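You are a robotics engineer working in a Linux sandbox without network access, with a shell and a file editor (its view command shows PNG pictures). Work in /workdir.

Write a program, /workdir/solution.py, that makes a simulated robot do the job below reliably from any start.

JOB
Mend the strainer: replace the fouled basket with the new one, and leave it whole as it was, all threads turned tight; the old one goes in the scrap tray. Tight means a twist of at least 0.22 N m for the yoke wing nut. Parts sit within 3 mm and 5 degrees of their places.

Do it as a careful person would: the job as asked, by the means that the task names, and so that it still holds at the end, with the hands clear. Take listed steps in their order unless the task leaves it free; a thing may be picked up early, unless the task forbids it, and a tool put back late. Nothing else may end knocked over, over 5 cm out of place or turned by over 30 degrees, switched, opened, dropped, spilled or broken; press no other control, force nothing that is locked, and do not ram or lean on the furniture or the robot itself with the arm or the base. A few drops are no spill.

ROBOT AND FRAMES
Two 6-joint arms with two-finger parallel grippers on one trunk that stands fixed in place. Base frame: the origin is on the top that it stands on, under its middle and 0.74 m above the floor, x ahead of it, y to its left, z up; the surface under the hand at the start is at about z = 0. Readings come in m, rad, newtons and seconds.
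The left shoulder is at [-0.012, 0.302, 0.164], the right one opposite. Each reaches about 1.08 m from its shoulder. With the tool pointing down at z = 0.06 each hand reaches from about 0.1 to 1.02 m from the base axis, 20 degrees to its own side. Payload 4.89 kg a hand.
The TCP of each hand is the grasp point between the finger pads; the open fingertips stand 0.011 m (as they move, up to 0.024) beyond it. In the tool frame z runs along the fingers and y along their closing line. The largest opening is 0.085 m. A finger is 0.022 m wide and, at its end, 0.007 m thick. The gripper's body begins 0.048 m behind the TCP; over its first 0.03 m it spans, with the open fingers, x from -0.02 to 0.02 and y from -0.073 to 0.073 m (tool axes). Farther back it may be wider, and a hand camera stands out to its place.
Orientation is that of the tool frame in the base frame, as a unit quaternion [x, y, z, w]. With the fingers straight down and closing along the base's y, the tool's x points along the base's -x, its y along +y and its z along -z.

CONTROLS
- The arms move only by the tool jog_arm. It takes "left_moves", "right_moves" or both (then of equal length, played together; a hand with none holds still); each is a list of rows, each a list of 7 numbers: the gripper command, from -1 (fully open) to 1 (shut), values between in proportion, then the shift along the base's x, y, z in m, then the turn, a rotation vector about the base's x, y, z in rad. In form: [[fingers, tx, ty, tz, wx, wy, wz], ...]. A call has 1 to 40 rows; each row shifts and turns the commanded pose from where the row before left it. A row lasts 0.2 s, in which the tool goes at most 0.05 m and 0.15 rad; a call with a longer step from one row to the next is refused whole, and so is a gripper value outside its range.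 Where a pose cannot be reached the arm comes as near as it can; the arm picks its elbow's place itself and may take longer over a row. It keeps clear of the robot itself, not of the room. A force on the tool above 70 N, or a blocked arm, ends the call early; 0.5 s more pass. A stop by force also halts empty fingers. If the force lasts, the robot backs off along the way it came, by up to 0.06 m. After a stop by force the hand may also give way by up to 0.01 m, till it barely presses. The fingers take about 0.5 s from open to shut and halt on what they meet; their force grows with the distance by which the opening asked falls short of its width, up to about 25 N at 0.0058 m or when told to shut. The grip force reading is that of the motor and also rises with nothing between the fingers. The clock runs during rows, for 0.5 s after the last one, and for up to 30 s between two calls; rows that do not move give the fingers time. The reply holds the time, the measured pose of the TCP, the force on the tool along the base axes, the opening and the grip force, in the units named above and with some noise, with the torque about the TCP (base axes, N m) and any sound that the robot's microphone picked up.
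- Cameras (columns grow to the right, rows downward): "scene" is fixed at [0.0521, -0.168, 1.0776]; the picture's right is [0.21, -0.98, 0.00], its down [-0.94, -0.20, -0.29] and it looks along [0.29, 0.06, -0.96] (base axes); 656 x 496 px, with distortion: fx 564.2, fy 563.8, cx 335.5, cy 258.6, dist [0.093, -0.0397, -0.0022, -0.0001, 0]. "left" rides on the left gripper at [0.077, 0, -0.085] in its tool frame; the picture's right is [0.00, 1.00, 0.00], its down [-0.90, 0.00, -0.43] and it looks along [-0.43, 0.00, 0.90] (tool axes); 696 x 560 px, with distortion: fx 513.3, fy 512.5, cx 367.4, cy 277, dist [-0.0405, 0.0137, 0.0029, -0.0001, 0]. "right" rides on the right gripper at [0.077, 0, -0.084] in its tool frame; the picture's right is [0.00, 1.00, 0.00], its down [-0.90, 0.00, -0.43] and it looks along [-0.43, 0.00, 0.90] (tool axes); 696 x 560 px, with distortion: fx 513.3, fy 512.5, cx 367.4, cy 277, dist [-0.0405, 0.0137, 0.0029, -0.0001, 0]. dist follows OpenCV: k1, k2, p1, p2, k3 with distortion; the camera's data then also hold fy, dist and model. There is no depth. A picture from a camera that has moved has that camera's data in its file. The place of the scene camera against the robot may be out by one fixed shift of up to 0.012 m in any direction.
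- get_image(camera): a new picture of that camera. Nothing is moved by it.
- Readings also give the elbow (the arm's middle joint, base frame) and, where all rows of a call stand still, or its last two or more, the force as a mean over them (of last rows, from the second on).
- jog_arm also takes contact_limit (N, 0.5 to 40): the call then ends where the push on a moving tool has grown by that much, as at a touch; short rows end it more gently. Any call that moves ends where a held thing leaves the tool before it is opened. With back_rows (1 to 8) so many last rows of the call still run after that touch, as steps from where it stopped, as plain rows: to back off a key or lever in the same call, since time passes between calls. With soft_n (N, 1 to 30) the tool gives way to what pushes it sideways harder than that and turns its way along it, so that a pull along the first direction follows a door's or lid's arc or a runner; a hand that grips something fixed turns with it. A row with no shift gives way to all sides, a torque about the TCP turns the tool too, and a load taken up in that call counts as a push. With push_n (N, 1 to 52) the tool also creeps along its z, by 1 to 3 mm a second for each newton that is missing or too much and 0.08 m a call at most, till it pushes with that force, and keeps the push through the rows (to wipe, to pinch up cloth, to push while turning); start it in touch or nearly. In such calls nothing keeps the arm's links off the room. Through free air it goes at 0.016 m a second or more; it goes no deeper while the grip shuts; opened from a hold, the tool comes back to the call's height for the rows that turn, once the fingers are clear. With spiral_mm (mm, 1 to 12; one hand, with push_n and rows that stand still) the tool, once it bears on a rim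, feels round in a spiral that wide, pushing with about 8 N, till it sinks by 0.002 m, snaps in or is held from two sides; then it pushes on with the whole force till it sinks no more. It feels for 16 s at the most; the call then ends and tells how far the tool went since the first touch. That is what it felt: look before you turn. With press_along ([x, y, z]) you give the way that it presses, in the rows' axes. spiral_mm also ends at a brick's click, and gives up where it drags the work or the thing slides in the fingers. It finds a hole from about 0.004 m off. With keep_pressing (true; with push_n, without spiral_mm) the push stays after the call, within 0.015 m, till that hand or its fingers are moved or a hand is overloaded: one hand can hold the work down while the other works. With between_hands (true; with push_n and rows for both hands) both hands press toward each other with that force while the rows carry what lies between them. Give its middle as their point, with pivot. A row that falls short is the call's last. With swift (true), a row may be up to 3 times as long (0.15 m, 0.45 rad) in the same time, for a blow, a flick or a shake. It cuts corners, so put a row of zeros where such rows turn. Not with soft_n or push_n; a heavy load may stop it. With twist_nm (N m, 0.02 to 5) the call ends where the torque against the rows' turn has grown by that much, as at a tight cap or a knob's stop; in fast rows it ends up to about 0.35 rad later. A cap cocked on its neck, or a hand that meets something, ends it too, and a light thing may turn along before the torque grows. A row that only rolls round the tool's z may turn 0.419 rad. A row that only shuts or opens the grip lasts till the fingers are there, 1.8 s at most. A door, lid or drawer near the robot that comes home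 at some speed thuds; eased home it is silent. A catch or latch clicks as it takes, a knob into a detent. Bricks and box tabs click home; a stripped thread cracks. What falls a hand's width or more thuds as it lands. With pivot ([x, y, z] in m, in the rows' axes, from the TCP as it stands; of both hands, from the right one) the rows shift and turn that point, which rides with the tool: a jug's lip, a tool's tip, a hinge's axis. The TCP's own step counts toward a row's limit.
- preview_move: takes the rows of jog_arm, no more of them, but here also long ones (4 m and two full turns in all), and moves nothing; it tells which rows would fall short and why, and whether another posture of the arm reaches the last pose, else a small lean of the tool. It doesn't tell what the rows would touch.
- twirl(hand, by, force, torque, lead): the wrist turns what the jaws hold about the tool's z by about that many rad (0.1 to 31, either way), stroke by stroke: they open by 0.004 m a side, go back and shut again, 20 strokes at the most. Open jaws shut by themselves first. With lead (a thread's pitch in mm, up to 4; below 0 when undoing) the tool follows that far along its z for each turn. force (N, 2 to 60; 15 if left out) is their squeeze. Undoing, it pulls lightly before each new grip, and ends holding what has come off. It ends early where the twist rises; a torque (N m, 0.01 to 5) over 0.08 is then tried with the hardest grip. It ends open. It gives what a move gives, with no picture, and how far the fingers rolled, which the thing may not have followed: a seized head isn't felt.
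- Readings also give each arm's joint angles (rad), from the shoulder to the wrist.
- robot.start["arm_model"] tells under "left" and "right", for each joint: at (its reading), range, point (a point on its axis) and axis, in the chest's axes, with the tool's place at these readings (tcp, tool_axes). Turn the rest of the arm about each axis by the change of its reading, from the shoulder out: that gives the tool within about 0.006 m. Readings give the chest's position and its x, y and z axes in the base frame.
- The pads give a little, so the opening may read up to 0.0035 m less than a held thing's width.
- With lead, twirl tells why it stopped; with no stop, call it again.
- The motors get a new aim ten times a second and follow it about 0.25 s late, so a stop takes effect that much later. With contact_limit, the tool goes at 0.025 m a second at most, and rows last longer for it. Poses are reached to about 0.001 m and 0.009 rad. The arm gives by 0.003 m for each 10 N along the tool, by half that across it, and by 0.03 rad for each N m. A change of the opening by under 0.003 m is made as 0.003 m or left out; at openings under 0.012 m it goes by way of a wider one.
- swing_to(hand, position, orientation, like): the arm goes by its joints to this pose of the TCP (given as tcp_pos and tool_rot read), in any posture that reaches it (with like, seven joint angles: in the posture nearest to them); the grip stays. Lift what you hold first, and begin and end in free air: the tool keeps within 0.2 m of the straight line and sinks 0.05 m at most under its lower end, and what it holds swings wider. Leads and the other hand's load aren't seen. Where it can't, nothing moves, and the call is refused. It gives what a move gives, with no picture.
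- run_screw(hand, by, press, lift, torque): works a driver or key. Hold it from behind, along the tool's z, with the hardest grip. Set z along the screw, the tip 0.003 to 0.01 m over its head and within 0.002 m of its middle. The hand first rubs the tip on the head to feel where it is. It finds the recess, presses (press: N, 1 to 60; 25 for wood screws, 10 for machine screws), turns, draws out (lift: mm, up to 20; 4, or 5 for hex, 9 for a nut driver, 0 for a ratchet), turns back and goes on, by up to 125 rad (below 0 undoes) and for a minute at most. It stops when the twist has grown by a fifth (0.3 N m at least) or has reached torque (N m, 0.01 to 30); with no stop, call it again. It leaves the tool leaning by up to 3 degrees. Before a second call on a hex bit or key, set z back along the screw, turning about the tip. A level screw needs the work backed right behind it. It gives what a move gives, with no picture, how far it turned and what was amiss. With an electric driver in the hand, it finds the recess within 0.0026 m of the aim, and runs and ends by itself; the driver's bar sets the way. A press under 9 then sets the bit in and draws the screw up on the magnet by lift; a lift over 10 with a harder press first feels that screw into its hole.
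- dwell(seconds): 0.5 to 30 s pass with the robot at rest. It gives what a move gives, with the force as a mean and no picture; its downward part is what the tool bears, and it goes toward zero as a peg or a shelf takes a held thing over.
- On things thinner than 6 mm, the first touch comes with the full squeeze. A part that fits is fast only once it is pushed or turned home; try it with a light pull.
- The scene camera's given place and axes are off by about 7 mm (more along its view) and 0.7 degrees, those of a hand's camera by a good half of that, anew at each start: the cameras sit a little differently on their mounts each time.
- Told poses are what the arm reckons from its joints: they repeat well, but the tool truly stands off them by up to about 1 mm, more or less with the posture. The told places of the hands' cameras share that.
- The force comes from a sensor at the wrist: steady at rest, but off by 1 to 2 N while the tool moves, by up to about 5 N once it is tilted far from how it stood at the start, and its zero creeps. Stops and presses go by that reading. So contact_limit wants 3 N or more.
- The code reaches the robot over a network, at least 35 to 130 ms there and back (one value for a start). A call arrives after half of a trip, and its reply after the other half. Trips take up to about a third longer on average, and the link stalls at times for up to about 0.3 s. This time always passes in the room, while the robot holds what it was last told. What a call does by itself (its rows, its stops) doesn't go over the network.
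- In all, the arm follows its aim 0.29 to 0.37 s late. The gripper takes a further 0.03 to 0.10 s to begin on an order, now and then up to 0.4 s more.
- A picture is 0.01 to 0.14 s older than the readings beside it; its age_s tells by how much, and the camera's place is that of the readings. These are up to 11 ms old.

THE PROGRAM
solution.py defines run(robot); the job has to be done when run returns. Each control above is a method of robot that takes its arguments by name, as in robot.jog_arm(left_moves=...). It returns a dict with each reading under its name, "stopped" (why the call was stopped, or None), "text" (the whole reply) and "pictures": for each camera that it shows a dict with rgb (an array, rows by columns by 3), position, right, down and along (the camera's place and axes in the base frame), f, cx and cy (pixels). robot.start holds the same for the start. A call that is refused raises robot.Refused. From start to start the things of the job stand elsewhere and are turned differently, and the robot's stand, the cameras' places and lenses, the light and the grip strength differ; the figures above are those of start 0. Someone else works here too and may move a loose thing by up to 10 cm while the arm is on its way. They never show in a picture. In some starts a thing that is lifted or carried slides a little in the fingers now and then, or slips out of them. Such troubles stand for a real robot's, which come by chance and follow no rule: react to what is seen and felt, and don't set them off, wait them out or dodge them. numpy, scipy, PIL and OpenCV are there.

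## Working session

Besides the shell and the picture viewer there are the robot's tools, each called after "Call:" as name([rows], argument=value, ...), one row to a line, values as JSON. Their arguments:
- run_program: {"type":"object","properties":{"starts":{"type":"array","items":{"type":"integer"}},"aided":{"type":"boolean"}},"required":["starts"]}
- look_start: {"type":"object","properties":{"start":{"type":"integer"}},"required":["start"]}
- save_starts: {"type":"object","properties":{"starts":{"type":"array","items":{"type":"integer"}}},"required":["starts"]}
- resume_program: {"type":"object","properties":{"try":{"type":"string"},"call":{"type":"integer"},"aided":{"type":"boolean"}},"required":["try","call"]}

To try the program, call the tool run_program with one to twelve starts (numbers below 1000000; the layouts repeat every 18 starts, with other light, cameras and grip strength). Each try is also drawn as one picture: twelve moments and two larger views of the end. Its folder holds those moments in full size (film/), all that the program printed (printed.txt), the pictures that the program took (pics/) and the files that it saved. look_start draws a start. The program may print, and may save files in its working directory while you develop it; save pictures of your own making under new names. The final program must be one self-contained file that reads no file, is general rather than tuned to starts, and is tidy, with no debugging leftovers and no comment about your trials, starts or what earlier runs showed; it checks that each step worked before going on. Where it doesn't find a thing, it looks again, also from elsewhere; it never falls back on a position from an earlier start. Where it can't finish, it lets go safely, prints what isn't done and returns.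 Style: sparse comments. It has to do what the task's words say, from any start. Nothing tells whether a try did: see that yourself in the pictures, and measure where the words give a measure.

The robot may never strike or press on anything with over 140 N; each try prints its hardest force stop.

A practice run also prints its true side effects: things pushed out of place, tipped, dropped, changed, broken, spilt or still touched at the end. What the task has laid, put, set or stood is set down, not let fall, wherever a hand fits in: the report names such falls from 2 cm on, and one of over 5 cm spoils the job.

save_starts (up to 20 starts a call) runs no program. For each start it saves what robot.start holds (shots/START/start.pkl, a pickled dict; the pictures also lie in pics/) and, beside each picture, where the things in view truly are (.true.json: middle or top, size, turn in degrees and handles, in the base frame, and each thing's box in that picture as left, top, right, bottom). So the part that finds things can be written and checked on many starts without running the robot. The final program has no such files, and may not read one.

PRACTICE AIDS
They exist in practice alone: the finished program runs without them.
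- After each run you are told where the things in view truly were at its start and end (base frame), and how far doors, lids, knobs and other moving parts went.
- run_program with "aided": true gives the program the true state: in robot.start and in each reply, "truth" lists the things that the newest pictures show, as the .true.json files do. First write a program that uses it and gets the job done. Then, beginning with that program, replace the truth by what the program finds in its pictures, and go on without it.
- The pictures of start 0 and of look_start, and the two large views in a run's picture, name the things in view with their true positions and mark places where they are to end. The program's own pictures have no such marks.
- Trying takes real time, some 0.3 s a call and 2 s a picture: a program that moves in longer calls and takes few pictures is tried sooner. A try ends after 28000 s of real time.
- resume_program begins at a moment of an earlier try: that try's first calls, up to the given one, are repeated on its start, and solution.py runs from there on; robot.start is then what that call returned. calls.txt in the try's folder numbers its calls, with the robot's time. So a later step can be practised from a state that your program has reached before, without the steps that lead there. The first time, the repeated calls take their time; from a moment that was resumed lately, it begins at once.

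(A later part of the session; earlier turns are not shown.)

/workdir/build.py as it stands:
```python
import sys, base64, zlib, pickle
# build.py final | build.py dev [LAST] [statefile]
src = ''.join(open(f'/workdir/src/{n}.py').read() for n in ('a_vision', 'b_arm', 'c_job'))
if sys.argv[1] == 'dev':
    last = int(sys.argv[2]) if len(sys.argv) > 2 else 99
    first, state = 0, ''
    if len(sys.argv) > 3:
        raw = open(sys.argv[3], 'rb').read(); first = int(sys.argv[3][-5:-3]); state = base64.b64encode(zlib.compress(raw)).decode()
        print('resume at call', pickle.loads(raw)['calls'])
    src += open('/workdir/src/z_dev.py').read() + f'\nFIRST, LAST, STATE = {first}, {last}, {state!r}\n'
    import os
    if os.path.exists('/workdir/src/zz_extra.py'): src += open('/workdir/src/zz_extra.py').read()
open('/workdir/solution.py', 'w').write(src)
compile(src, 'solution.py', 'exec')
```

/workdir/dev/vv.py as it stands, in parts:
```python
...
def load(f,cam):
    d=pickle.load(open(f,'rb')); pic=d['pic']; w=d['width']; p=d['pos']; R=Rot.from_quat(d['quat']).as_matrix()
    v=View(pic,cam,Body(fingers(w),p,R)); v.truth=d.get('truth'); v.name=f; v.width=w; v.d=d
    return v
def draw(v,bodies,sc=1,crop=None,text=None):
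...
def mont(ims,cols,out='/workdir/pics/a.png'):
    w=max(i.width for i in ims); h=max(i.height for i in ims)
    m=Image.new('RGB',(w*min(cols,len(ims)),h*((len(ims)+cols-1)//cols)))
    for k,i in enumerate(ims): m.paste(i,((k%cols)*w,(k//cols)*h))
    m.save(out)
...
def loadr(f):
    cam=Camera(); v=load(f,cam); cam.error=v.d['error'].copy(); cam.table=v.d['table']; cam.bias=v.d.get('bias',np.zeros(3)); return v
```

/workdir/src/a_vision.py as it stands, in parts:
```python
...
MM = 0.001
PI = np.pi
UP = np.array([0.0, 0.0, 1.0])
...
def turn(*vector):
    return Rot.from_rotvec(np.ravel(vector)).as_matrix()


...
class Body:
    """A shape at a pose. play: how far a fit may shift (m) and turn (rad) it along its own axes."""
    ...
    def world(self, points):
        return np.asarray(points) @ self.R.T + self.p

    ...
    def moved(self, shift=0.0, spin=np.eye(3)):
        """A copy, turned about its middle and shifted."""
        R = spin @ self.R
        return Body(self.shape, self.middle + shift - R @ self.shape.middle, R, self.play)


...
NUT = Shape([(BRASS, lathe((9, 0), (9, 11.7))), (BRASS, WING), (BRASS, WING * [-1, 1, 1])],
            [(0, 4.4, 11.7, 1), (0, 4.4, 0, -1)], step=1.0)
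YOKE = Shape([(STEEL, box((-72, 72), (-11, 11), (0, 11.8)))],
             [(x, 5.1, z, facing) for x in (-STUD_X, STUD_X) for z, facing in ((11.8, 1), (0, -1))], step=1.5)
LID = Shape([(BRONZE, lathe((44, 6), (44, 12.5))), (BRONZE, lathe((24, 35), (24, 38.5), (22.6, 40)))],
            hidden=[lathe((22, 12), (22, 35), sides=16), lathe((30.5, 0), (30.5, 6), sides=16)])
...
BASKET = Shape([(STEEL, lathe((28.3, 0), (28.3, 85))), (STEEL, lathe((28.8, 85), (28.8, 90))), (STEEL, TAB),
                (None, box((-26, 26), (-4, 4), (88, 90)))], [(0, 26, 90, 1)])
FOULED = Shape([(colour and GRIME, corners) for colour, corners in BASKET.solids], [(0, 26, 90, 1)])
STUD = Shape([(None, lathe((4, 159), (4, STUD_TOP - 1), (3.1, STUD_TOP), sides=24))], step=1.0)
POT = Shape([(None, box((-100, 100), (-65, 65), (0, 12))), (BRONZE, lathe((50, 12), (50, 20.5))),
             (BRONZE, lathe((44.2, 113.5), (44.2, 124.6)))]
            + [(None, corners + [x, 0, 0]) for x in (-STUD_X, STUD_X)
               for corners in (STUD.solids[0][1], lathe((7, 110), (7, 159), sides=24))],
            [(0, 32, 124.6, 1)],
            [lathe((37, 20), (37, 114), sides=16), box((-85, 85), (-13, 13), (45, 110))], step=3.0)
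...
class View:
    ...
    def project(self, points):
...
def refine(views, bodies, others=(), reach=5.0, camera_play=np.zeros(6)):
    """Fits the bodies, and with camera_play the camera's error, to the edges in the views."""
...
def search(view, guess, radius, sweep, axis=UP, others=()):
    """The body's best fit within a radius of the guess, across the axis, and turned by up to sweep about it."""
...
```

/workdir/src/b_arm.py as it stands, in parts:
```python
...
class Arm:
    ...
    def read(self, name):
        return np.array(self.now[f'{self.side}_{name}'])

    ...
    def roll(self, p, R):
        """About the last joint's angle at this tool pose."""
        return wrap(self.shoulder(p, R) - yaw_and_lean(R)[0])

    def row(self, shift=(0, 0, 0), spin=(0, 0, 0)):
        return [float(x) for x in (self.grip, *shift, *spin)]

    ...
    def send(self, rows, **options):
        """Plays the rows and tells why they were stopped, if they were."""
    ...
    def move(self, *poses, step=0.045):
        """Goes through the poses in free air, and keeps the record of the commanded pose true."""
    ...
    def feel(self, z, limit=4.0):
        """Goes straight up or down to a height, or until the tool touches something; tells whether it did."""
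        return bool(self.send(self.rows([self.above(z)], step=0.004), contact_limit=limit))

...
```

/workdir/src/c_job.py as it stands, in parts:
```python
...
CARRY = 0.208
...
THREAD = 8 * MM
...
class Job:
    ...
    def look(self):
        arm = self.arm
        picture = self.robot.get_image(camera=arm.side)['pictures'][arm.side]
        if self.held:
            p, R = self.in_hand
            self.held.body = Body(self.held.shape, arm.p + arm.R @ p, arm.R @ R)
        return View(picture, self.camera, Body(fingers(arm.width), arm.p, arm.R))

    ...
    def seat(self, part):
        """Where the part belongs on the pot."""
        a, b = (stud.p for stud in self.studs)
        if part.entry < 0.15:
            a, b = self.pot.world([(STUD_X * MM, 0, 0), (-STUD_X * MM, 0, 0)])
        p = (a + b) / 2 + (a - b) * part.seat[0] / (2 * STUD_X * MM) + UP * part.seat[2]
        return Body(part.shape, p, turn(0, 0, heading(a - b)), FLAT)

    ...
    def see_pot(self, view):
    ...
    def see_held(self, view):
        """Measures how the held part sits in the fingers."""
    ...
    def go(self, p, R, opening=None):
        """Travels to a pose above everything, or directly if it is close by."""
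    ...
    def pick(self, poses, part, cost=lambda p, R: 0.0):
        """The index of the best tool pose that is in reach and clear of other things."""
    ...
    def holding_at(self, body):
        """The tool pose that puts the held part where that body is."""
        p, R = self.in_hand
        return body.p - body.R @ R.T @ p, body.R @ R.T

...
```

```bash
cd /workdir && grep -n "look " runs/017_start34/log.txt | awk '{print $(NF-2), $NF}' | tr '\n' ' '; cat > dev/t8.py <<'E'
from vv import *
import re
run=sys.argv[1]; ims=[]
log=open(f'/workdir/runs/{run}/log.txt').read().split('\n')
SH={'wing nut':NUT,'yoke':YOKE,'lid':LID,'fouled basket':FOULED,'new basket':BASKET}
for n in sys.argv[2:]:
    v=loadr(f'/workdir/runs/{run}/v{int(n):03d}.pkl'); i=[k for k,l in enumerate(log) if l.endswith(f'look {n}')][0]; B=[]
    for l in log[i+1:i+4]:
        if 'look' in l: break
        m=re.search(r'(?:see (.*) (?:True|False)|(pot)) \[([^\]]*)\] y(\S+)',l)
        if m: B.append(Body(POT if m[2] else SH[m[1]],np.array(m[3].split(),float)/1000,turn(0,0,np.radians(float(m[4])))))
    ims.append(draw(v,B,1,text=n))
mont(ims,min(3,len(ims)) if len(ims)!=4 else 2)
E

```

```text
c4] 1 c6] 2 c8] 3 c10] 4 c12] 5 c14] 6 c16] 7 c19] 8 c22] 9 c54] 10 c59] 11 c62] 12 c65] 13 c97] 14 c102] 15 c105] 16 c108] 17 c114] 18 c119] 19 c122] 20 c125] 21 c131] 22 c136] 23 c139] 24 c142] 25 c148] 26 c153] 27 c155] 28 c158] 29 c161] 30 c165] 31 c168] 32 c171] 33 c177] 34 c182] 35 c184] 36 c187] 37 c190] 38 c196] 39 c201] 40 c203] 41 c206] 42 c209] 43 c215] 44 c220] 45 c222] 46 c225] 47 c228] 48 c234] 49 c239] 50 c244] 51 c249] 52 c254] 53 c257] 54 c260] 55 c292] 56 c294] 57 c297] 58 c300] 59 c306] 60 c311] 61 c316] 62 c321] 63 c326] 64 c329] 65 c332] 66 c364] 67 c367] 68 c370] 69 c380] 70 c383]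 71 c386] 72 c398] 73 
```

```bash
cd /workdir/dev && python3 t8.py 017_start34 24 25 30 38 56 70
```

```text
(no output)
```

View /workdir/pics/a.png

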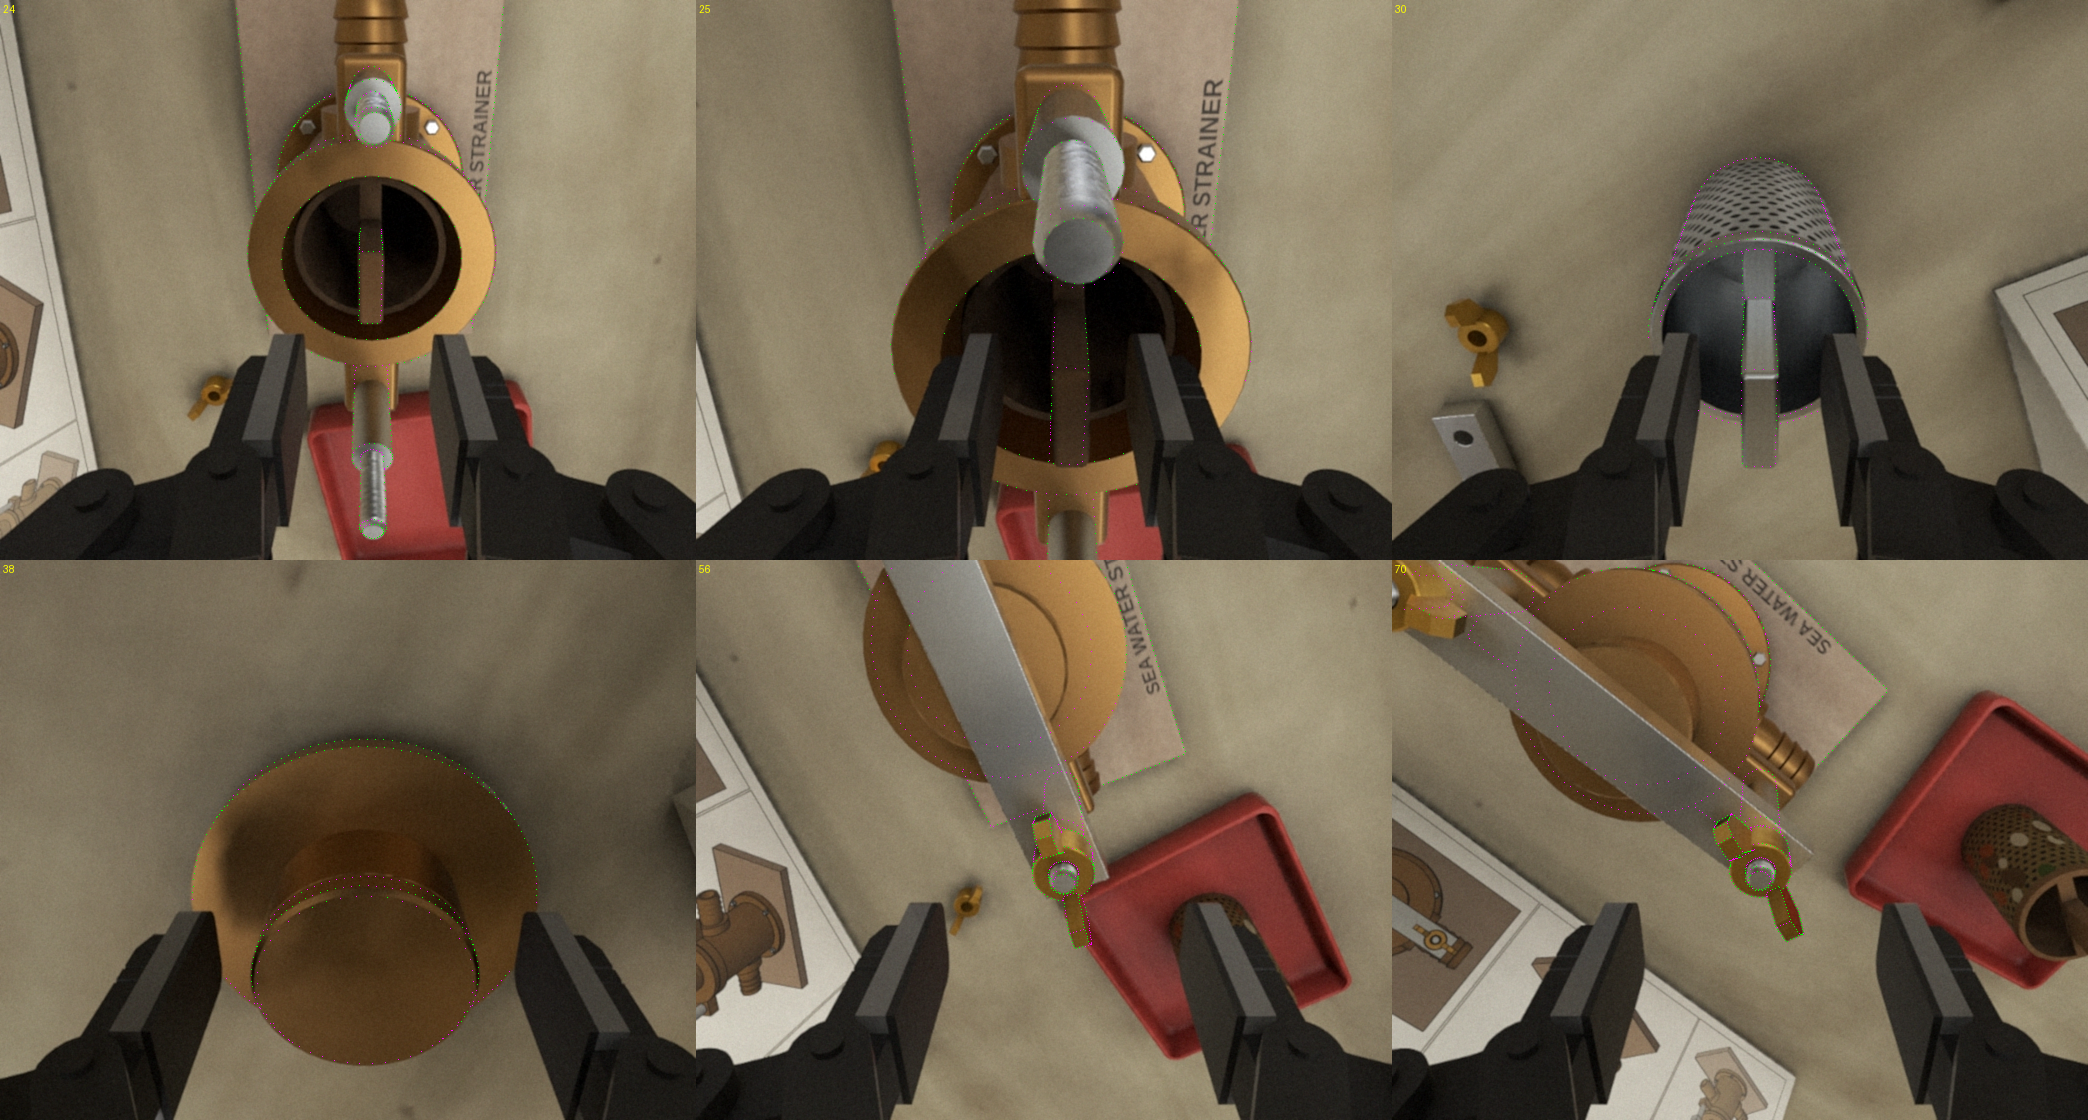

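```bash
cd /workdir && cat > dev/sub.py <<'E'
def sub(f,a,b):
    f='/workdir/src/'+f+'.py'
    s=open(f).read(); assert s.count(a)==1,(s.count(a),a); open(f,'w').write(s.replace(a,b))
E
cat > src/zz_extra.py <<'E'
def _fit(job, part):
    arm = job.arm
    spins = np.arange(16) * PI / 8
    poses = [job.holding_at(job.seat(part).moved(spin=turn(0, 0, spin))) for spin in spins]
    spin = turn(0, 0, spins[job.pick(poses, part, lambda p, R: abs(arm.roll(p, R) + 2.0))])
    rest = part.seat[2] + THREAD
    for nudge, push, mm in (((0,0),6,2), ((1.2,0),6,2.5), ((0,-1.2),4,2.5), ((-1.5,1),8,3), ((0,1.5),4,3), ((-1,-1),6,3)):
        p, R = job.holding_at(job.seat(part).moved(UP * (CARRY - part.seat[2]), spin))
        job.go(p + R @ [-0.012, 0.02, 0], R)
        view = job.look(); job.see_held(view); job.see_pot(view)
        place = job.seat(part).moved(UP * (rest - part.seat[2]), spin)
        p, R = job.holding_at(place); p = p + R @ [*nudge, 0] * MM
        over = p + UP * (part.entry + 0.004 - rest)
        arm.move((np.r_[p[:2], arm.p[2]], R), (np.r_[p[:2], arm.p[2]], R), (over, R), step=0.02)
        arm.feel(p[2] - 0.003)
        if arm.p[2] > p[2] + 0.0025:
            t=arm.now['clock']
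            arm.send([arm.row()] * 2, push_n=push, spiral_mm=mm)
            print(nudge, push, mm, 'dt', arm.now['clock']-t, 'rel', (arm.p-p)*1000, arm.now['stopped'], [x for x in arm.now['text'].split('\n') if x and not x.startswith(('left','right','chest','clock'))])
            arm.aim_p = arm.p
        else: print(nudge, 'went in', (arm.p-p)*1000)
        arm.feel(over[2], 9)
    raise SystemExit
Job.fit = _fit
_run = run
def run(robot):
    try: _run(robot)
    except SystemExit: pass
E
python3 build.py dev 11 runs/017_start22/state11.pk
```

```text
resume at call 271
```

Call:
resume_program(try="017_start22", call=271, aided=true)

```text
start 22: the program ran to its end; ended at 665 s after 79 calls; force stops 0; side effects: none; picture: runs/018_start22/film.png
truly, at the start (base frame, m): strainer pot middle [0.296, -0.124, 0.094], turned -85.0 degrees; new basket middle [0.441, -0.199, 0.061], turned -115.0 degrees; strainer lid middle [0.296, -0.124, 0.139], turned -85.0 degrees; clamp yoke middle [0.296, -0.124, 0.165], turned -85.0 degrees; yoke wing nut middle [0.291, -0.066, 0.183], turned -85.0 degrees; yoke wing nut middle [0.301, -0.181, 0.183], turned -85.0 degrees; scrap tray top [0.322, 0.195, 0.004], turned -110.0 degrees; scrap tray middle [0.322, 0.195, 0.015], turned -110.0 degrees; leaflet middle [0.643, -0.138, 0.133], turned -89.0 degrees; acetone bottle middle [0.672, -0.7, 0.11], turned -110.0 degrees
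truly, at the end (base frame, m): strainer pot middle [0.284, -0.13, 0.094], turned -92.0 degrees; new basket middle [0.282, -0.131, 0.085], turned -91.0 degrees; strainer lid middle [0.284, -0.13, 0.139], turned -95.0 degrees; clamp yoke middle [0.284, -0.131, 0.165], turned -92.0 degrees; yoke wing nut middle [0.285, -0.072, 0.183], turned 112.0 degrees; yoke wing nut middle [0.282, -0.188, 0.19], turned 110.0 degrees; fouled basket middle [0.32, 0.203, 0.065], turned -119.0 degrees; scrap tray top [0.322, 0.195, 0.004], turned -110.0 degrees; scrap tray middle [0.322, 0.195, 0.015], turned -110.0 degrees
(0, 0) 6 2 dt 4.899999999999977 rel [-0.6  1.5 -1.7] stopped in row 2 (right hand): it sank and bears again, or is held from two sides; the commanded pose is now the measured one ['the right tool went since the first touch: [-0.0014, 0.0017, -0.0093]', 'stopped in row 2 (right hand): it sank and bears again, or is held from two sides; the commanded pose is now the measured one']
(1.2, 0) 6 2.5 dt 8.199999999999932 rel [-2.8  4.8 -4.8] stopped in row 2 (right hand): it sank and bears again, or is held from two sides; the commanded pose is now the measured one ['the right tool went since the first touch: [-0.0026, 0.0047, -0.0092]', 'stopped in row 2 (right hand): it sank and bears again, or is held from two sides; the commanded pose is now the measured one']
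install: stopped in row 2 (right hand): the held thing left the tool; the commanded pose is now the measured one
install: the wing nut is not to be found
install: the wing nut is not to be found
install: the wing nut is not to be found
Not done: put on the wing nut; tighten the wing nut; tighten the wing nut
```

```bash
cd /workdir && awk '/== step 11/,/end cpu/' runs/018_start22/log.txt | grep -v ">> " | cut -c1-200 | sed -n 12,60p
```

```text
   280 t542.4 n2 g-0.3 d[ 0.4 -0.1 -0. ] w[-0.   0.  -0.3]  -> p[415.5  14.3  26. ] F[-0.3  0.3 -0.1] M0.00 w56.3 j6 0.12  
   281 t543.7 n1 g1.0 d[0. 0. 0.] w[0. 0. 0.]  -> p[415.5  14.3  26. ] F[ 0.1  0.2 -0.1] M0.00 w17.9 j6 0.12  
   282 t544.9 n2 g1.0 d[0.  0.  7.8] w[0. 0. 0.] [('contact_limit', 6)] -> p[415.5  14.2  34.2] F[ 0.1  0.  -0.5] M-0.02 w17.9 j6 0.12  
   284 t549.5 n19 g1.0 d[-137.1 -194.6  200. ] w[-0.  -0.  87.1]  -> p[ 278.7 -180.5  234. ] F[ 0.4 -0.1 -0.2] M-0.01 w17.9 j6 -1.63  
[ 549.5 c285] look 4
[ 549.5 c285]   held [ 278.7 -180.3  206.7] y117.2 t0.2 s0.64/739 rel [-0.4 -0.  27.3] [ 0.1 -0.3 -0.1]  | err [-0.4  0.7 -1.8] a0 tilt1
[ 549.5 c285]   pot [ 297.6 -124.6    0. ] y-85.6 t0.0 s0.47/1865  | err [ 1.6 -1.6 -0. ] a-1 tilt0 studs [('[-0.3  0.1]', 0.44), ('[0. 0.]', 0.0)]
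   286 t551.3 n5 g1.0 d[ 23.5  -2.1 -14.7] w[-0.3  0.  -0.5]  -> p[ 302.4 -182.8  219.7] F[-0.2  0.4 -0.3] M-0.01 w17.9 j6 -1.66  
   287 t552.7 n5 g1.0 d[  0.    0.  -16.2] w[0. 0. 0.] [('contact_limit', 4.0)] -> p[ 302.4 -182.6  214. ] F[0.3 0.4 0.5] M0.01 w17.9 j6 -1.66 stopped in row 4 (right hand): the force on the tool chan
   288 t557.6 n2 g1.0 d[0. 0. 0.] w[0. 0. 0.] [('push_n', 6), ('spiral_mm', 2)] -> p[ 301.2 -181.   204.6] F[-0.2  0.6  3.8] M-0.02 w17.9 j6 -1.66 stopped in row 2 (right hand): it sank and bears agai
   289 t558.7 n4 g1.0 d[ 0.   0.  14.7] w[0. 0. 0.] [('contact_limit', 9)] -> p[ 301.1 -181.1  204.9] F[ 0.1 -0.6  0.4] M-0.01 w17.9 j6 -1.66 stopped in row 3 (right hand): the force on the tool chang
   290 t559.9 n2 g1.0 d[-22.6   0.3  30.3] w[-0.1 -0.   0.1]  -> p[ 278.7 -180.8  234.9] F[ 0.4  0.4 -0.6] M-0.02 w17.9 j6 -1.63  
[ 559.9 c291] look 5
[ 559.9 c291]   held [ 278.1 -180.2  196.9] y112.4 t8.7 s0.55/798 rel [-1.   0.2 38. ] [0.1 8.5 4.1]  | err [-0.6  2.4 -4.7] a-1 tilt10
[ 559.9 c291]   pot [ 287.8 -128.8    0. ] y-91.2 t0.0 s0.35/2594  | err [ 1.8 -0.8 -0. ] a-0 tilt0 studs [('[-0.3  0.3]', 0.46), ('[0. 0.]', 0.0)]
   292 t563.6 n5 g1.0 d[ 11.1 -12.8  -5.8] w[ 8.1  3.5 -1.3]  -> p[ 289.7 -193.6  229.4] F[ 0.4 -0.4 -0.4] M-0.02 w17.9 j6 -1.79  
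   293 t565.1 n5 g1.0 d[  0.    0.  -16.1] w[0. 0. 0.] [('contact_limit', 4.0)] -> p[ 289.7 -193.4  220.9] F[ 0.8 -0.3  0.4] M0.00 w17.9 j6 -1.79 stopped in row 5 (right hand): the force on the tool c
   294 t573.3 n2 g1.0 d[0. 0. 0.] w[0. 0. 0.] [('push_n', 6), ('spiral_mm', 2.5)] -> p[ 286.9 -188.7  211.4] F[ 0.8 -0.4  4.5] M-0.02 w17.9 j6 -1.79 stopped in row 2 (right hand): it sank and bears ag
   295 t574.4 n5 g1.0 d[ 0.   0.  17.8] w[0. 0. 0.] [('contact_limit', 9)] -> p[ 286.8 -188.7  211.6] F[ 0.7 -0.5  0.4] M-0.01 w17.9 j6 -1.79 stopped in row 3 (right hand): the force on the tool chang
   296 t575.4 n2 g1.0 d[-20.9  -1.6  35.4] w[-1.  -0.2 -0.3]  -> p[ 266.1 -190.4  247. ] F[ 0.6 -0.4  0. ] M-0.02 w0.0 j6 -1.76 stopped in row 2 (right hand): the held thing left the tool; the command
   297 t576.9 n1 g0.5 d[0. 0. 0.] w[0. 0. 0.]  -> p[ 265.9 -190.4  247.1] F[ 0.6  0.  -0.3] M-0.03 w19.9 j6 -1.76  
   298 t579.9 n11 g0.5 d[ 0.   0.  40.1] w[0. 0. 0.] [('contact_limit', 12)] -> p[ 265.8 -190.8  286.1] F[ 0.6  0.  -0.2] M-0.02 w19.9 j6 -1.76  
   299 t581.2 n3 g-0.3 d[ 12.   10.2 -37.1] w[-7.9 -3.  -3. ]  -> p[ 278.3 -180.6  249.4] F[ 0.1  0.9 -0.3] M0.00 w56.0 j6 -1.56  
[ 581.2 c300] look 6
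[ 581.2 c300]   see wing nut False [ 278.1 -180.2  196.9] y112.4 t8.7 s0.55/798  | err [-4.6  9.4 18.3] a2 tilt0
   301 t586.1 n16 g-1.0 d[33.2  0.1 91.3] w[ -24.6   25.5 -108.7]  -> p[ 310.9 -180.3  341.3] F[ 1.  -1.9  0. ] M-0.12 w84.8 j6 0.25  
[ 586.1 c302] look 7
[ 586.1 c302]   see wing nut False [ 278.1 -180.2  196.9] y112.4 t8.7 s0.55/798  | err [-4.6  9.4 18.3] a2 tilt0
   303 t588.2 n4 g-1.0 d[   2.  -119.8   -0.1] w[ 0.  0. -0.]  -> p[ 312.8 -300.   340.7] F[ 0.9 -1.9  0.2] M-0.08 w84.8 j6 -0.03  
[ 588.2 c304] look 8
[ 588.2 c304]   see wing nut False [ 278.1 -180.2  196.9] y112.4 t8.7 s0.55/798  | err [-4.6  9.4 18.3] a2 tilt0
   305 t591.4 n10 g-1.0 d[  0.1 350.    0.2] w[0. 0. 0.]  -> p[312.9  49.8 341.2] F[ 1.3 -2.   0.6] M-0.08 w84.8 j6 0.64  
[ 591.4 c306] look 9
[ 591.4 c306]   see wing nut False [ 278.1 -180.2  196.9] y112.4 t8.7 s0.55/798  | err [-4.6  9.4 18.3] a2 tilt0
   307 t595.7 n15 g-1.0 d[  20.1 -570.    -0.1] w[ 0.  0. -0.]  -> p[ 332.5 -519.6  340.9] F[ 0.6 -1.4  0.5] M-0.06 w84.8 j6 -0.56  
[ 595.7 c308] look 10
[ 595.7 c308]   see wing nut False [ 278.1 -180.2  196.9] y112.4 t8.7 s0.55/798  | err [-4.6  9.4 18.3] a2 tilt0
   309 t599.0 n11 g-1.0 d[-99.9 399.9   0.1] w[ 0. -0.  0.]  -> p[ 232.4 -120.   340.8] F[ 1.  -2.3  0.2] M-0.14 w84.8 j6 0.45  
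[ 599.0 c310] look 11
[ 599.0 c310]   see wing nut False [ 278.1 -180.2  196.9] y112.4 t8.7 s0.55/798  | err [-4.6  9.4 18.3] a2 tilt0
   311 t601.4 n5 g-1.0 d[160.1   0.    0.1] w[0.  0.  0.1]  -> p[ 392.9 -120.2  340.6] F[ 0.5 -2.2  0.7] M-0.10 w84.8 j6 0.32  
[ 601.4 c312] look 12
[ 601.4 c312]   see wing nut False [ 278.1 -180.2  196.9] y112.4 t8.7 s0.55/798  | err [-4.6  9.4 18.3] a2 tilt0
   313 t604.7 n10 g-1.0 d[-139.9  320.     0.2] w[-0.   0.   0.1]  -> p[252.5 200.7 341. ] F[ 0.5 -2.   0.4] M-0.09 w84.8 j6 0.88  
[ 604.7 c314] look 13
[ 604.7 c314]   see wing nut False [ 278.1 -180.2  196.9] y112.4 t8.7 s0.55/798  | err [-4.6  9.4 18.3] a2 tilt0
[ 604.7 c314] !! find the wing nut is not to be found
[ 604.7 c314] !! seize the wing nut is not to be found
   315 t606.1 n1 g-1.0 d[0. 0. 0.] w[0. 0. 0.]  -> p[252.7 200.5 341.1] F[ 0.7 -2.1  0.3] M-0.10 w84.8 j6 0.88  
```

```bash
cd /workdir/dev && cat > t9.py <<'E'
from vv import *
np.set_printoptions(precision=2)
v=loadr('/workdir/runs/018_start22/v004.pkl')
s=pickle.load(open('/workdir/runs/017_start22/state11.pk','rb'))
G=globals()
B=lambda o: Body(G[o[1]],*o[2:])
pot=B(s['pot']); parts=[B(b) for b,_ in s['parts']]
print(pot.p*1000,np.degrees(pot.yaw)); [print(p.p*1000) for p in parts]
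nut=Body(NUT,np.array([278.7,-180.3,206.7])/1000,turn(0,0,np.radians(117.2)))
oth=[nut,*parts[1:4]]
p2=pot.moved(); refine([v],[p2],oth,reach=3); print(p2.p*1000,np.degrees(p2.yaw),p2.score)
for P in (pot,p2):
  for pl in ((.003,.003,0,0,0,0),(.003,.003,.003,0,0,0)):
    st=Body(STUD,P.world([.058,0,0]),P.R,pl); print(st.p*1000,end=' ');refine([v],[st],oth,reach=3); print(st.p*1000,st.score,st.seen)
mont([draw(v,[p2,*oth],2),draw(v,[p2,*oth],5,crop=(*v.project(st.p+UP*.19),200,224))],2)
print(v.camera.error*1000,v.camera.bias*1000)
E
python3 t9.py; grep "  pot" ../runs/017_start22/log.txt | cut -c1-150 | head -42
```

```text
[ 296.89 -124.35    0.  ] -85.33403990136222
[415.35  14.01   0.  ]
[291.91 -66.2  171.  ]
[ 296.92 -125.46  159.  ]
[ 297.34 -124.44  119.  ]
[321.09 202.04   4.  ]
[ 297.27 -125.34   24.  ]
[ 297.58 -124.58    0.  ] -85.6116985839833 0.475005095453755
[ 301.6  -182.15    0.  ] [ 301.64 -182.29    0.  ] 0.4426623463248935 195.9936566051029
[ 301.6  -182.15    0.  ] [ 301.61 -182.09   -0.4 ] 0.44590556723081237 195.40664870077367
[ 302.02 -182.41    0.  ] [ 301.64 -182.29    0.  ] 0.4376417501673182 195.99335936848388
[ 302.02 -182.41    0.  ] [ 301.62 -182.14   -0.3 ] 0.44450088845877506 195.5486969753241
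[-0.87  2.5   2.49 -7.14  1.26  3.11] [-0.22 -0.67  0.  ]
[  43.1 c19]   pot [ 297.2 -124.5    0. ] y-85.6 t0.0 s0.61/505  | err [ 1.2 -0.5 -0. ] a-1 tilt0 studs [('[-0.3  0.2]', 0.44), ('[0. 0.]', 0.0)]
[  47.0 c22]   pot [ 296.8 -124.2    0. ] y-85.3 t0.0 s0.52/481  | err [ 0.8 -0.2 -0. ] a-0 tilt0 studs [('[-0.1  0. ]', 0.41), ('[0. 0.]', 0.0)]
[ 151.9 c62]   pot [ 297.6 -124.6    0. ] y-85.4 t0.0 s0.50/1821  | err [ 1.6 -0.6 -0. ] a-0 tilt0 studs [('[-0.6 -0.1]', 0.29), ('[-0.5  0.1]', 0.42)
[ 156.0 c65]   pot [ 297.4 -124.6    0. ] y-85.3 t0.0 s0.46/2136  | err [ 1.4 -0.6 -0. ] a-0 tilt0 studs [('[0. 0.]', 0.0), ('[-0.4  0.1]', 0.38)]
[ 260.3 c105]   pot [ 297.2 -124.1    0. ] y-85.3 t0.0 s0.52/1301  | err [ 1.2 -0.1 -0. ] a-0 tilt0 studs [('[-0.2 -0.1]', 0.43), ('[-0.1  0.1]', 0.52
[ 264.2 c108]   pot [ 297.3 -124.1    0. ] y-85.8 t0.0 s0.51/1359  | err [ 1.3 -0.1 -0. ] a-1 tilt0 studs [('[-0. -0.]', 0.49), ('[0.3 0. ]', 0.19)]
[ 285.0 c122]   pot [ 297.1 -124.1    0. ] y-85.4 t0.0 s0.53/2246  | err [ 1.1 -0.1 -0. ] a-0 tilt0 studs [('[-0.1 -0. ]', 0.52), ('[-0.1  0.1]', 0.55
[ 289.7 c125]   pot [ 296.9 -124.     0. ] y-85.5 t0.0 s0.49/2342  | err [ 0.9 -0.  -0. ] a-1 tilt0 studs [('[-0.1 -0. ]', 0.48), ('[0. 0.]', 0.0)]
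[ 307.2 c139]   pot [ 296.9 -124.3    0. ] y-85.4 t0.0 s0.59/3188  | err [ 0.9 -0.3 -0. ] a-0 tilt0 studs [('[-0.1  0. ]', 0.44), ('[-0.1 -0. ]', 0.6)
[ 312.7 c142]   pot [ 296.9 -123.7    0. ] y-85.5 t0.0 s0.53/3396  | err [ 0.9  0.3 -0. ] a-1 tilt0 studs [('[-0.  -0.2]', 0.44), ('[0. 0.]', 0.0)]
[ 352.2 c167]   pot [ 297.6 -124.8    0. ] y-85.5 t0.0 s0.60/1618  | err [ 1.6 -0.8 -0. ] a-1 tilt0 studs [('[-0.  -0.1]', 0.28), ('[0. 0.]', 0.0)]
[ 363.7 c172]   pot [ 297.  -124.2    0. ] y-85.4 t0.0 s0.59/3149  | err [ 1.  -0.2 -0. ] a-0 tilt0 studs [('[-0.2 -0. ]', 0.48), ('[-0.1  0.1]', 0.57
[ 379.0 c186]   pot [ 297.4 -124.5    0. ] y-85.6 t0.0 s0.57/1777  | err [ 1.4 -0.5 -0. ] a-1 tilt0 studs [('[-0.1 -0. ]', 0.51), ('[0. 0.]', 0.0)]
[ 385.6 c191]   pot [ 296.9 -124.     0. ] y-85.4 t0.0 s0.54/2069  | err [ 0.9 -0.  -0. ] a-0 tilt0 studs [('[-0.2 -0. ]', 0.45), ('[-0.1  0.1]', 0.55
[ 404.3 c205]   pot [ 297.1 -124.4    0. ] y-85.7 t0.0 s0.55/1080  | err [ 1.1 -0.4 -0. ] a-1 tilt0 studs [('[-0.1  0.1]', 0.57), ('[0. 0.]', 0.0)]
[ 409.7 c210]   pot [ 297.3 -124.2    0. ] y-85.7 t0.0 s0.56/998  | err [ 1.3 -0.2 -0. ] a-1 tilt0 studs [('[-0.1  0. ]', 0.58), ('[0. 0.]', 0.0)]
[ 416.6 c215]   pot [ 297.1 -124.2    0. ] y-85.3 t0.0 s0.52/1361  | err [ 1.1 -0.2 -0. ] a-0 tilt0 studs [('[-0.3 -0.2]', 0.39), ('[-0.1  0. ]', 0.51
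[ 435.2 c229]   pot [ 297.1 -124.6    0. ] y-85.3 t0.0 s0.57/587  | err [ 1.1 -0.6 -0. ] a-0 tilt0 studs [('[0. 0.]', 0.0), ('[-0.2  0.2]', 0.44)]
[ 441.3 c234]   pot [ 297.4 -124.6    0. ] y-85.4 t0.0 s0.66/433  | err [ 1.4 -0.6 -0. ] a-0 tilt0 studs [('[0. 0.]', 0.0), ('[0. 0.]', 0.0)]
[ 442.6 c237]   pot [ 297.4 -124.8    0. ] y-85.4 t0.0 s0.65/411  | err [ 1.4 -0.8 -0. ] a-0 tilt0 studs [('[0. 0.]', 0.0), ('[0. 0.]', 0.0)]
[ 446.4 c240]   pot [ 297.3 -124.7    0. ] y-85.1 t0.0 s0.70/388  | err [ 1.3 -0.7 -0. ] a-0 tilt0 studs [('[0. 0.]', 0.0), ('[0. 0.]', 0.0)]
[ 532.3 c272]   pot [ 296.9 -124.3    0. ] y-85.3 t0.0 s0.60/580  | err [ 0.9 -1.3 -0. ] a-0 tilt0 studs [('[0. 0.]', 0.0), ('[-0.2  0.2]', 0.45)]
[ 549.6 c286]   pot [ 297.4 -124.5    0. ] y-85.6 t0.0 s0.46/1875  | err [ 1.4 -1.5 -0. ] a-1 tilt0 studs [('[-0.3  0.3]', 0.47), ('[0. 0.]', 0.0)]
[ 555.1 c291]   pot [ 297.6 -124.5    0. ] y-85.6 t0.0 s0.48/1835  | err [ 1.6 -1.5 -0. ] a-1 tilt0 studs [('[-0.3  0.2]', 0.48), ('[0. 0.]', 0.0)]
[ 560.7 c296]   pot [ 297.7 -124.6    0. ] y-85.6 t0.0 s0.46/1808  | err [ 1.7 -1.6 -0. ] a-1 tilt0 studs [('[-0.3  0.3]', 0.47), ('[0. 0.]', 0.0)]
[ 566.2 c301]   pot [ 297.7 -124.5    0. ] y-85.6 t0.0 s0.47/1781  | err [ 1.7 -1.5 -0. ] a-1 tilt0 studs [('[-0.4  0.3]', 0.49), ('[0. 0.]', 0.0)]
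[ 571.8 c306]   pot [ 297.7 -124.6    0. ] y-85.6 t0.0 s0.47/1754  | err [ 1.7 -1.6 -0. ] a-1 tilt0 studs [('[-0.3  0.2]', 0.44), ('[0. 0.]', 0.0)]
[ 577.5 c311]   pot [ 297.8 -124.5    0. ] y-85.6 t0.0 s0.47/1801  | err [ 1.8 -1.5 -0. ] a-1 tilt0 studs [('[-0.4  0.2]', 0.5), ('[0. 0.]', 0.0)]
[ 585.8 c318]   pot [ 297.7 -124.7    0. ] y-85.6 t0.0 s0.47/1745  | err [ 1.7 -1.7 -0. ] a-1 tilt0 studs [('[-0.4  0.2]', 0.44), ('[0. 0.]', 0.0)]
[ 591.3 c323]   pot [ 297.8 -124.7    0. ] y-85.6 t0.0 s0.48/1775  | err [ 1.8 -1.7 -0. ] a-1 tilt0 studs [('[-0.4  0.3]', 0.44), ('[0. 0.]', 0.0)]
[ 596.9 c328]   pot [ 297.7 -124.6    0. ] y-85.6 t0.0 s0.49/1701  | err [ 1.7 -1.6 -0. ] a-1 tilt0 studs [('[-0.4  0.3]', 0.46), ('[0. 0.]', 0.0)]
[ 602.5 c333]   pot [ 297.5 -124.7    0. ] y-85.7 t0.0 s0.49/1725  | err [ 1.5 -1.7 -0. ] a-1 tilt0 studs [('[-0.3  0.4]', 0.48), ('[0. 0.]', 0.0)]
[ 608.4 c338]   pot [ 297.6 -124.6    0. ] y-85.6 t0.0 s0.47/1767  | err [ 1.6 -1.6 -0. ] a-1 tilt0 studs [('[-0.4  0.3]', 0.45), ('[0. 0.]', 0.0)]
[ 614.0 c343]   pot [ 297.7 -124.6    0. ] y-85.5 t0.0 s0.48/1748  | err [ 1.7 -1.6 -0. ] a-1 tilt0 studs [('[-0.5  0.3]', 0.46), ('[0. 0.]', 0.0)]
[ 622.7 c350]   pot [ 297.7 -124.6    0. ] y-85.7 t0.0 s0.49/1732  | err [ 1.7 -1.6 -0. ] a-1 tilt0 studs [('[-0.3  0.2]', 0.47), ('[0. 0.]', 0.0)]
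[ 628.3 c355]   pot [ 297.7 -124.5    0. ] y-85.6 t0.0 s0.47/1732  | err [ 1.7 -1.5 -0. ] a-1 tilt0 studs [('[-0.4  0.2]', 0.44), ('[0. 0.]', 0.0)]
[ 634.0 c360]   pot [ 297.6 -124.5    0. ] y-85.7 t0.0 s0.49/1724  | err [ 1.6 -1.5 -0. ] a-1 tilt0 studs [('[-0.3  0.2]', 0.45), ('[0. 0.]', 0.0)]
[ 639.6 c365]   pot [ 297.6 -124.6    0. ] y-85.7 t0.0 s0.48/1758  | err [ 1.6 -1.6 -0. ] a-1 tilt0 studs [('[-0.4  0.3]', 0.43), ('[0. 0.]', 0.0)]
[ 645.2 c370]   pot [ 297.7 -124.5    0. ] y-85.7 t0.0 s0.48/1748  | err [ 1.7 -1.5 -0. ] a-1 tilt0 studs [('[-0.4  0.2]', 0.45), ('[0. 0.]', 0.0)]
[ 650.9 c375]   pot [ 297.7 -124.7    0. ] y-85.7 t0.0 s0.48/1766  | err [ 1.7 -1.7 -0. ] a-1 tilt0 studs [('[-0.3  0.1]', 0.4), ('[0. 0.]', 0.0)]
[ 659.4 c382]   pot [ 297.5 -124.3    0. ] y-85.6 t0.0 s0.51/1656  | err [ 1.5 -1.3 -0. ] a-1 tilt0 studs [('[-0.4  0.2]', 0.47), ('[0. 0.]', 0.0)]
[ 665.0 c387]   pot [ 297.9 -124.6    0. ] y-85.7 t0.0 s0.48/1798  | err [ 1.9 -1.6 -0. ] a-1 tilt0 studs [('[-0.4  0.3]', 0.45), ('[0. 0.]', 0.0)]
```

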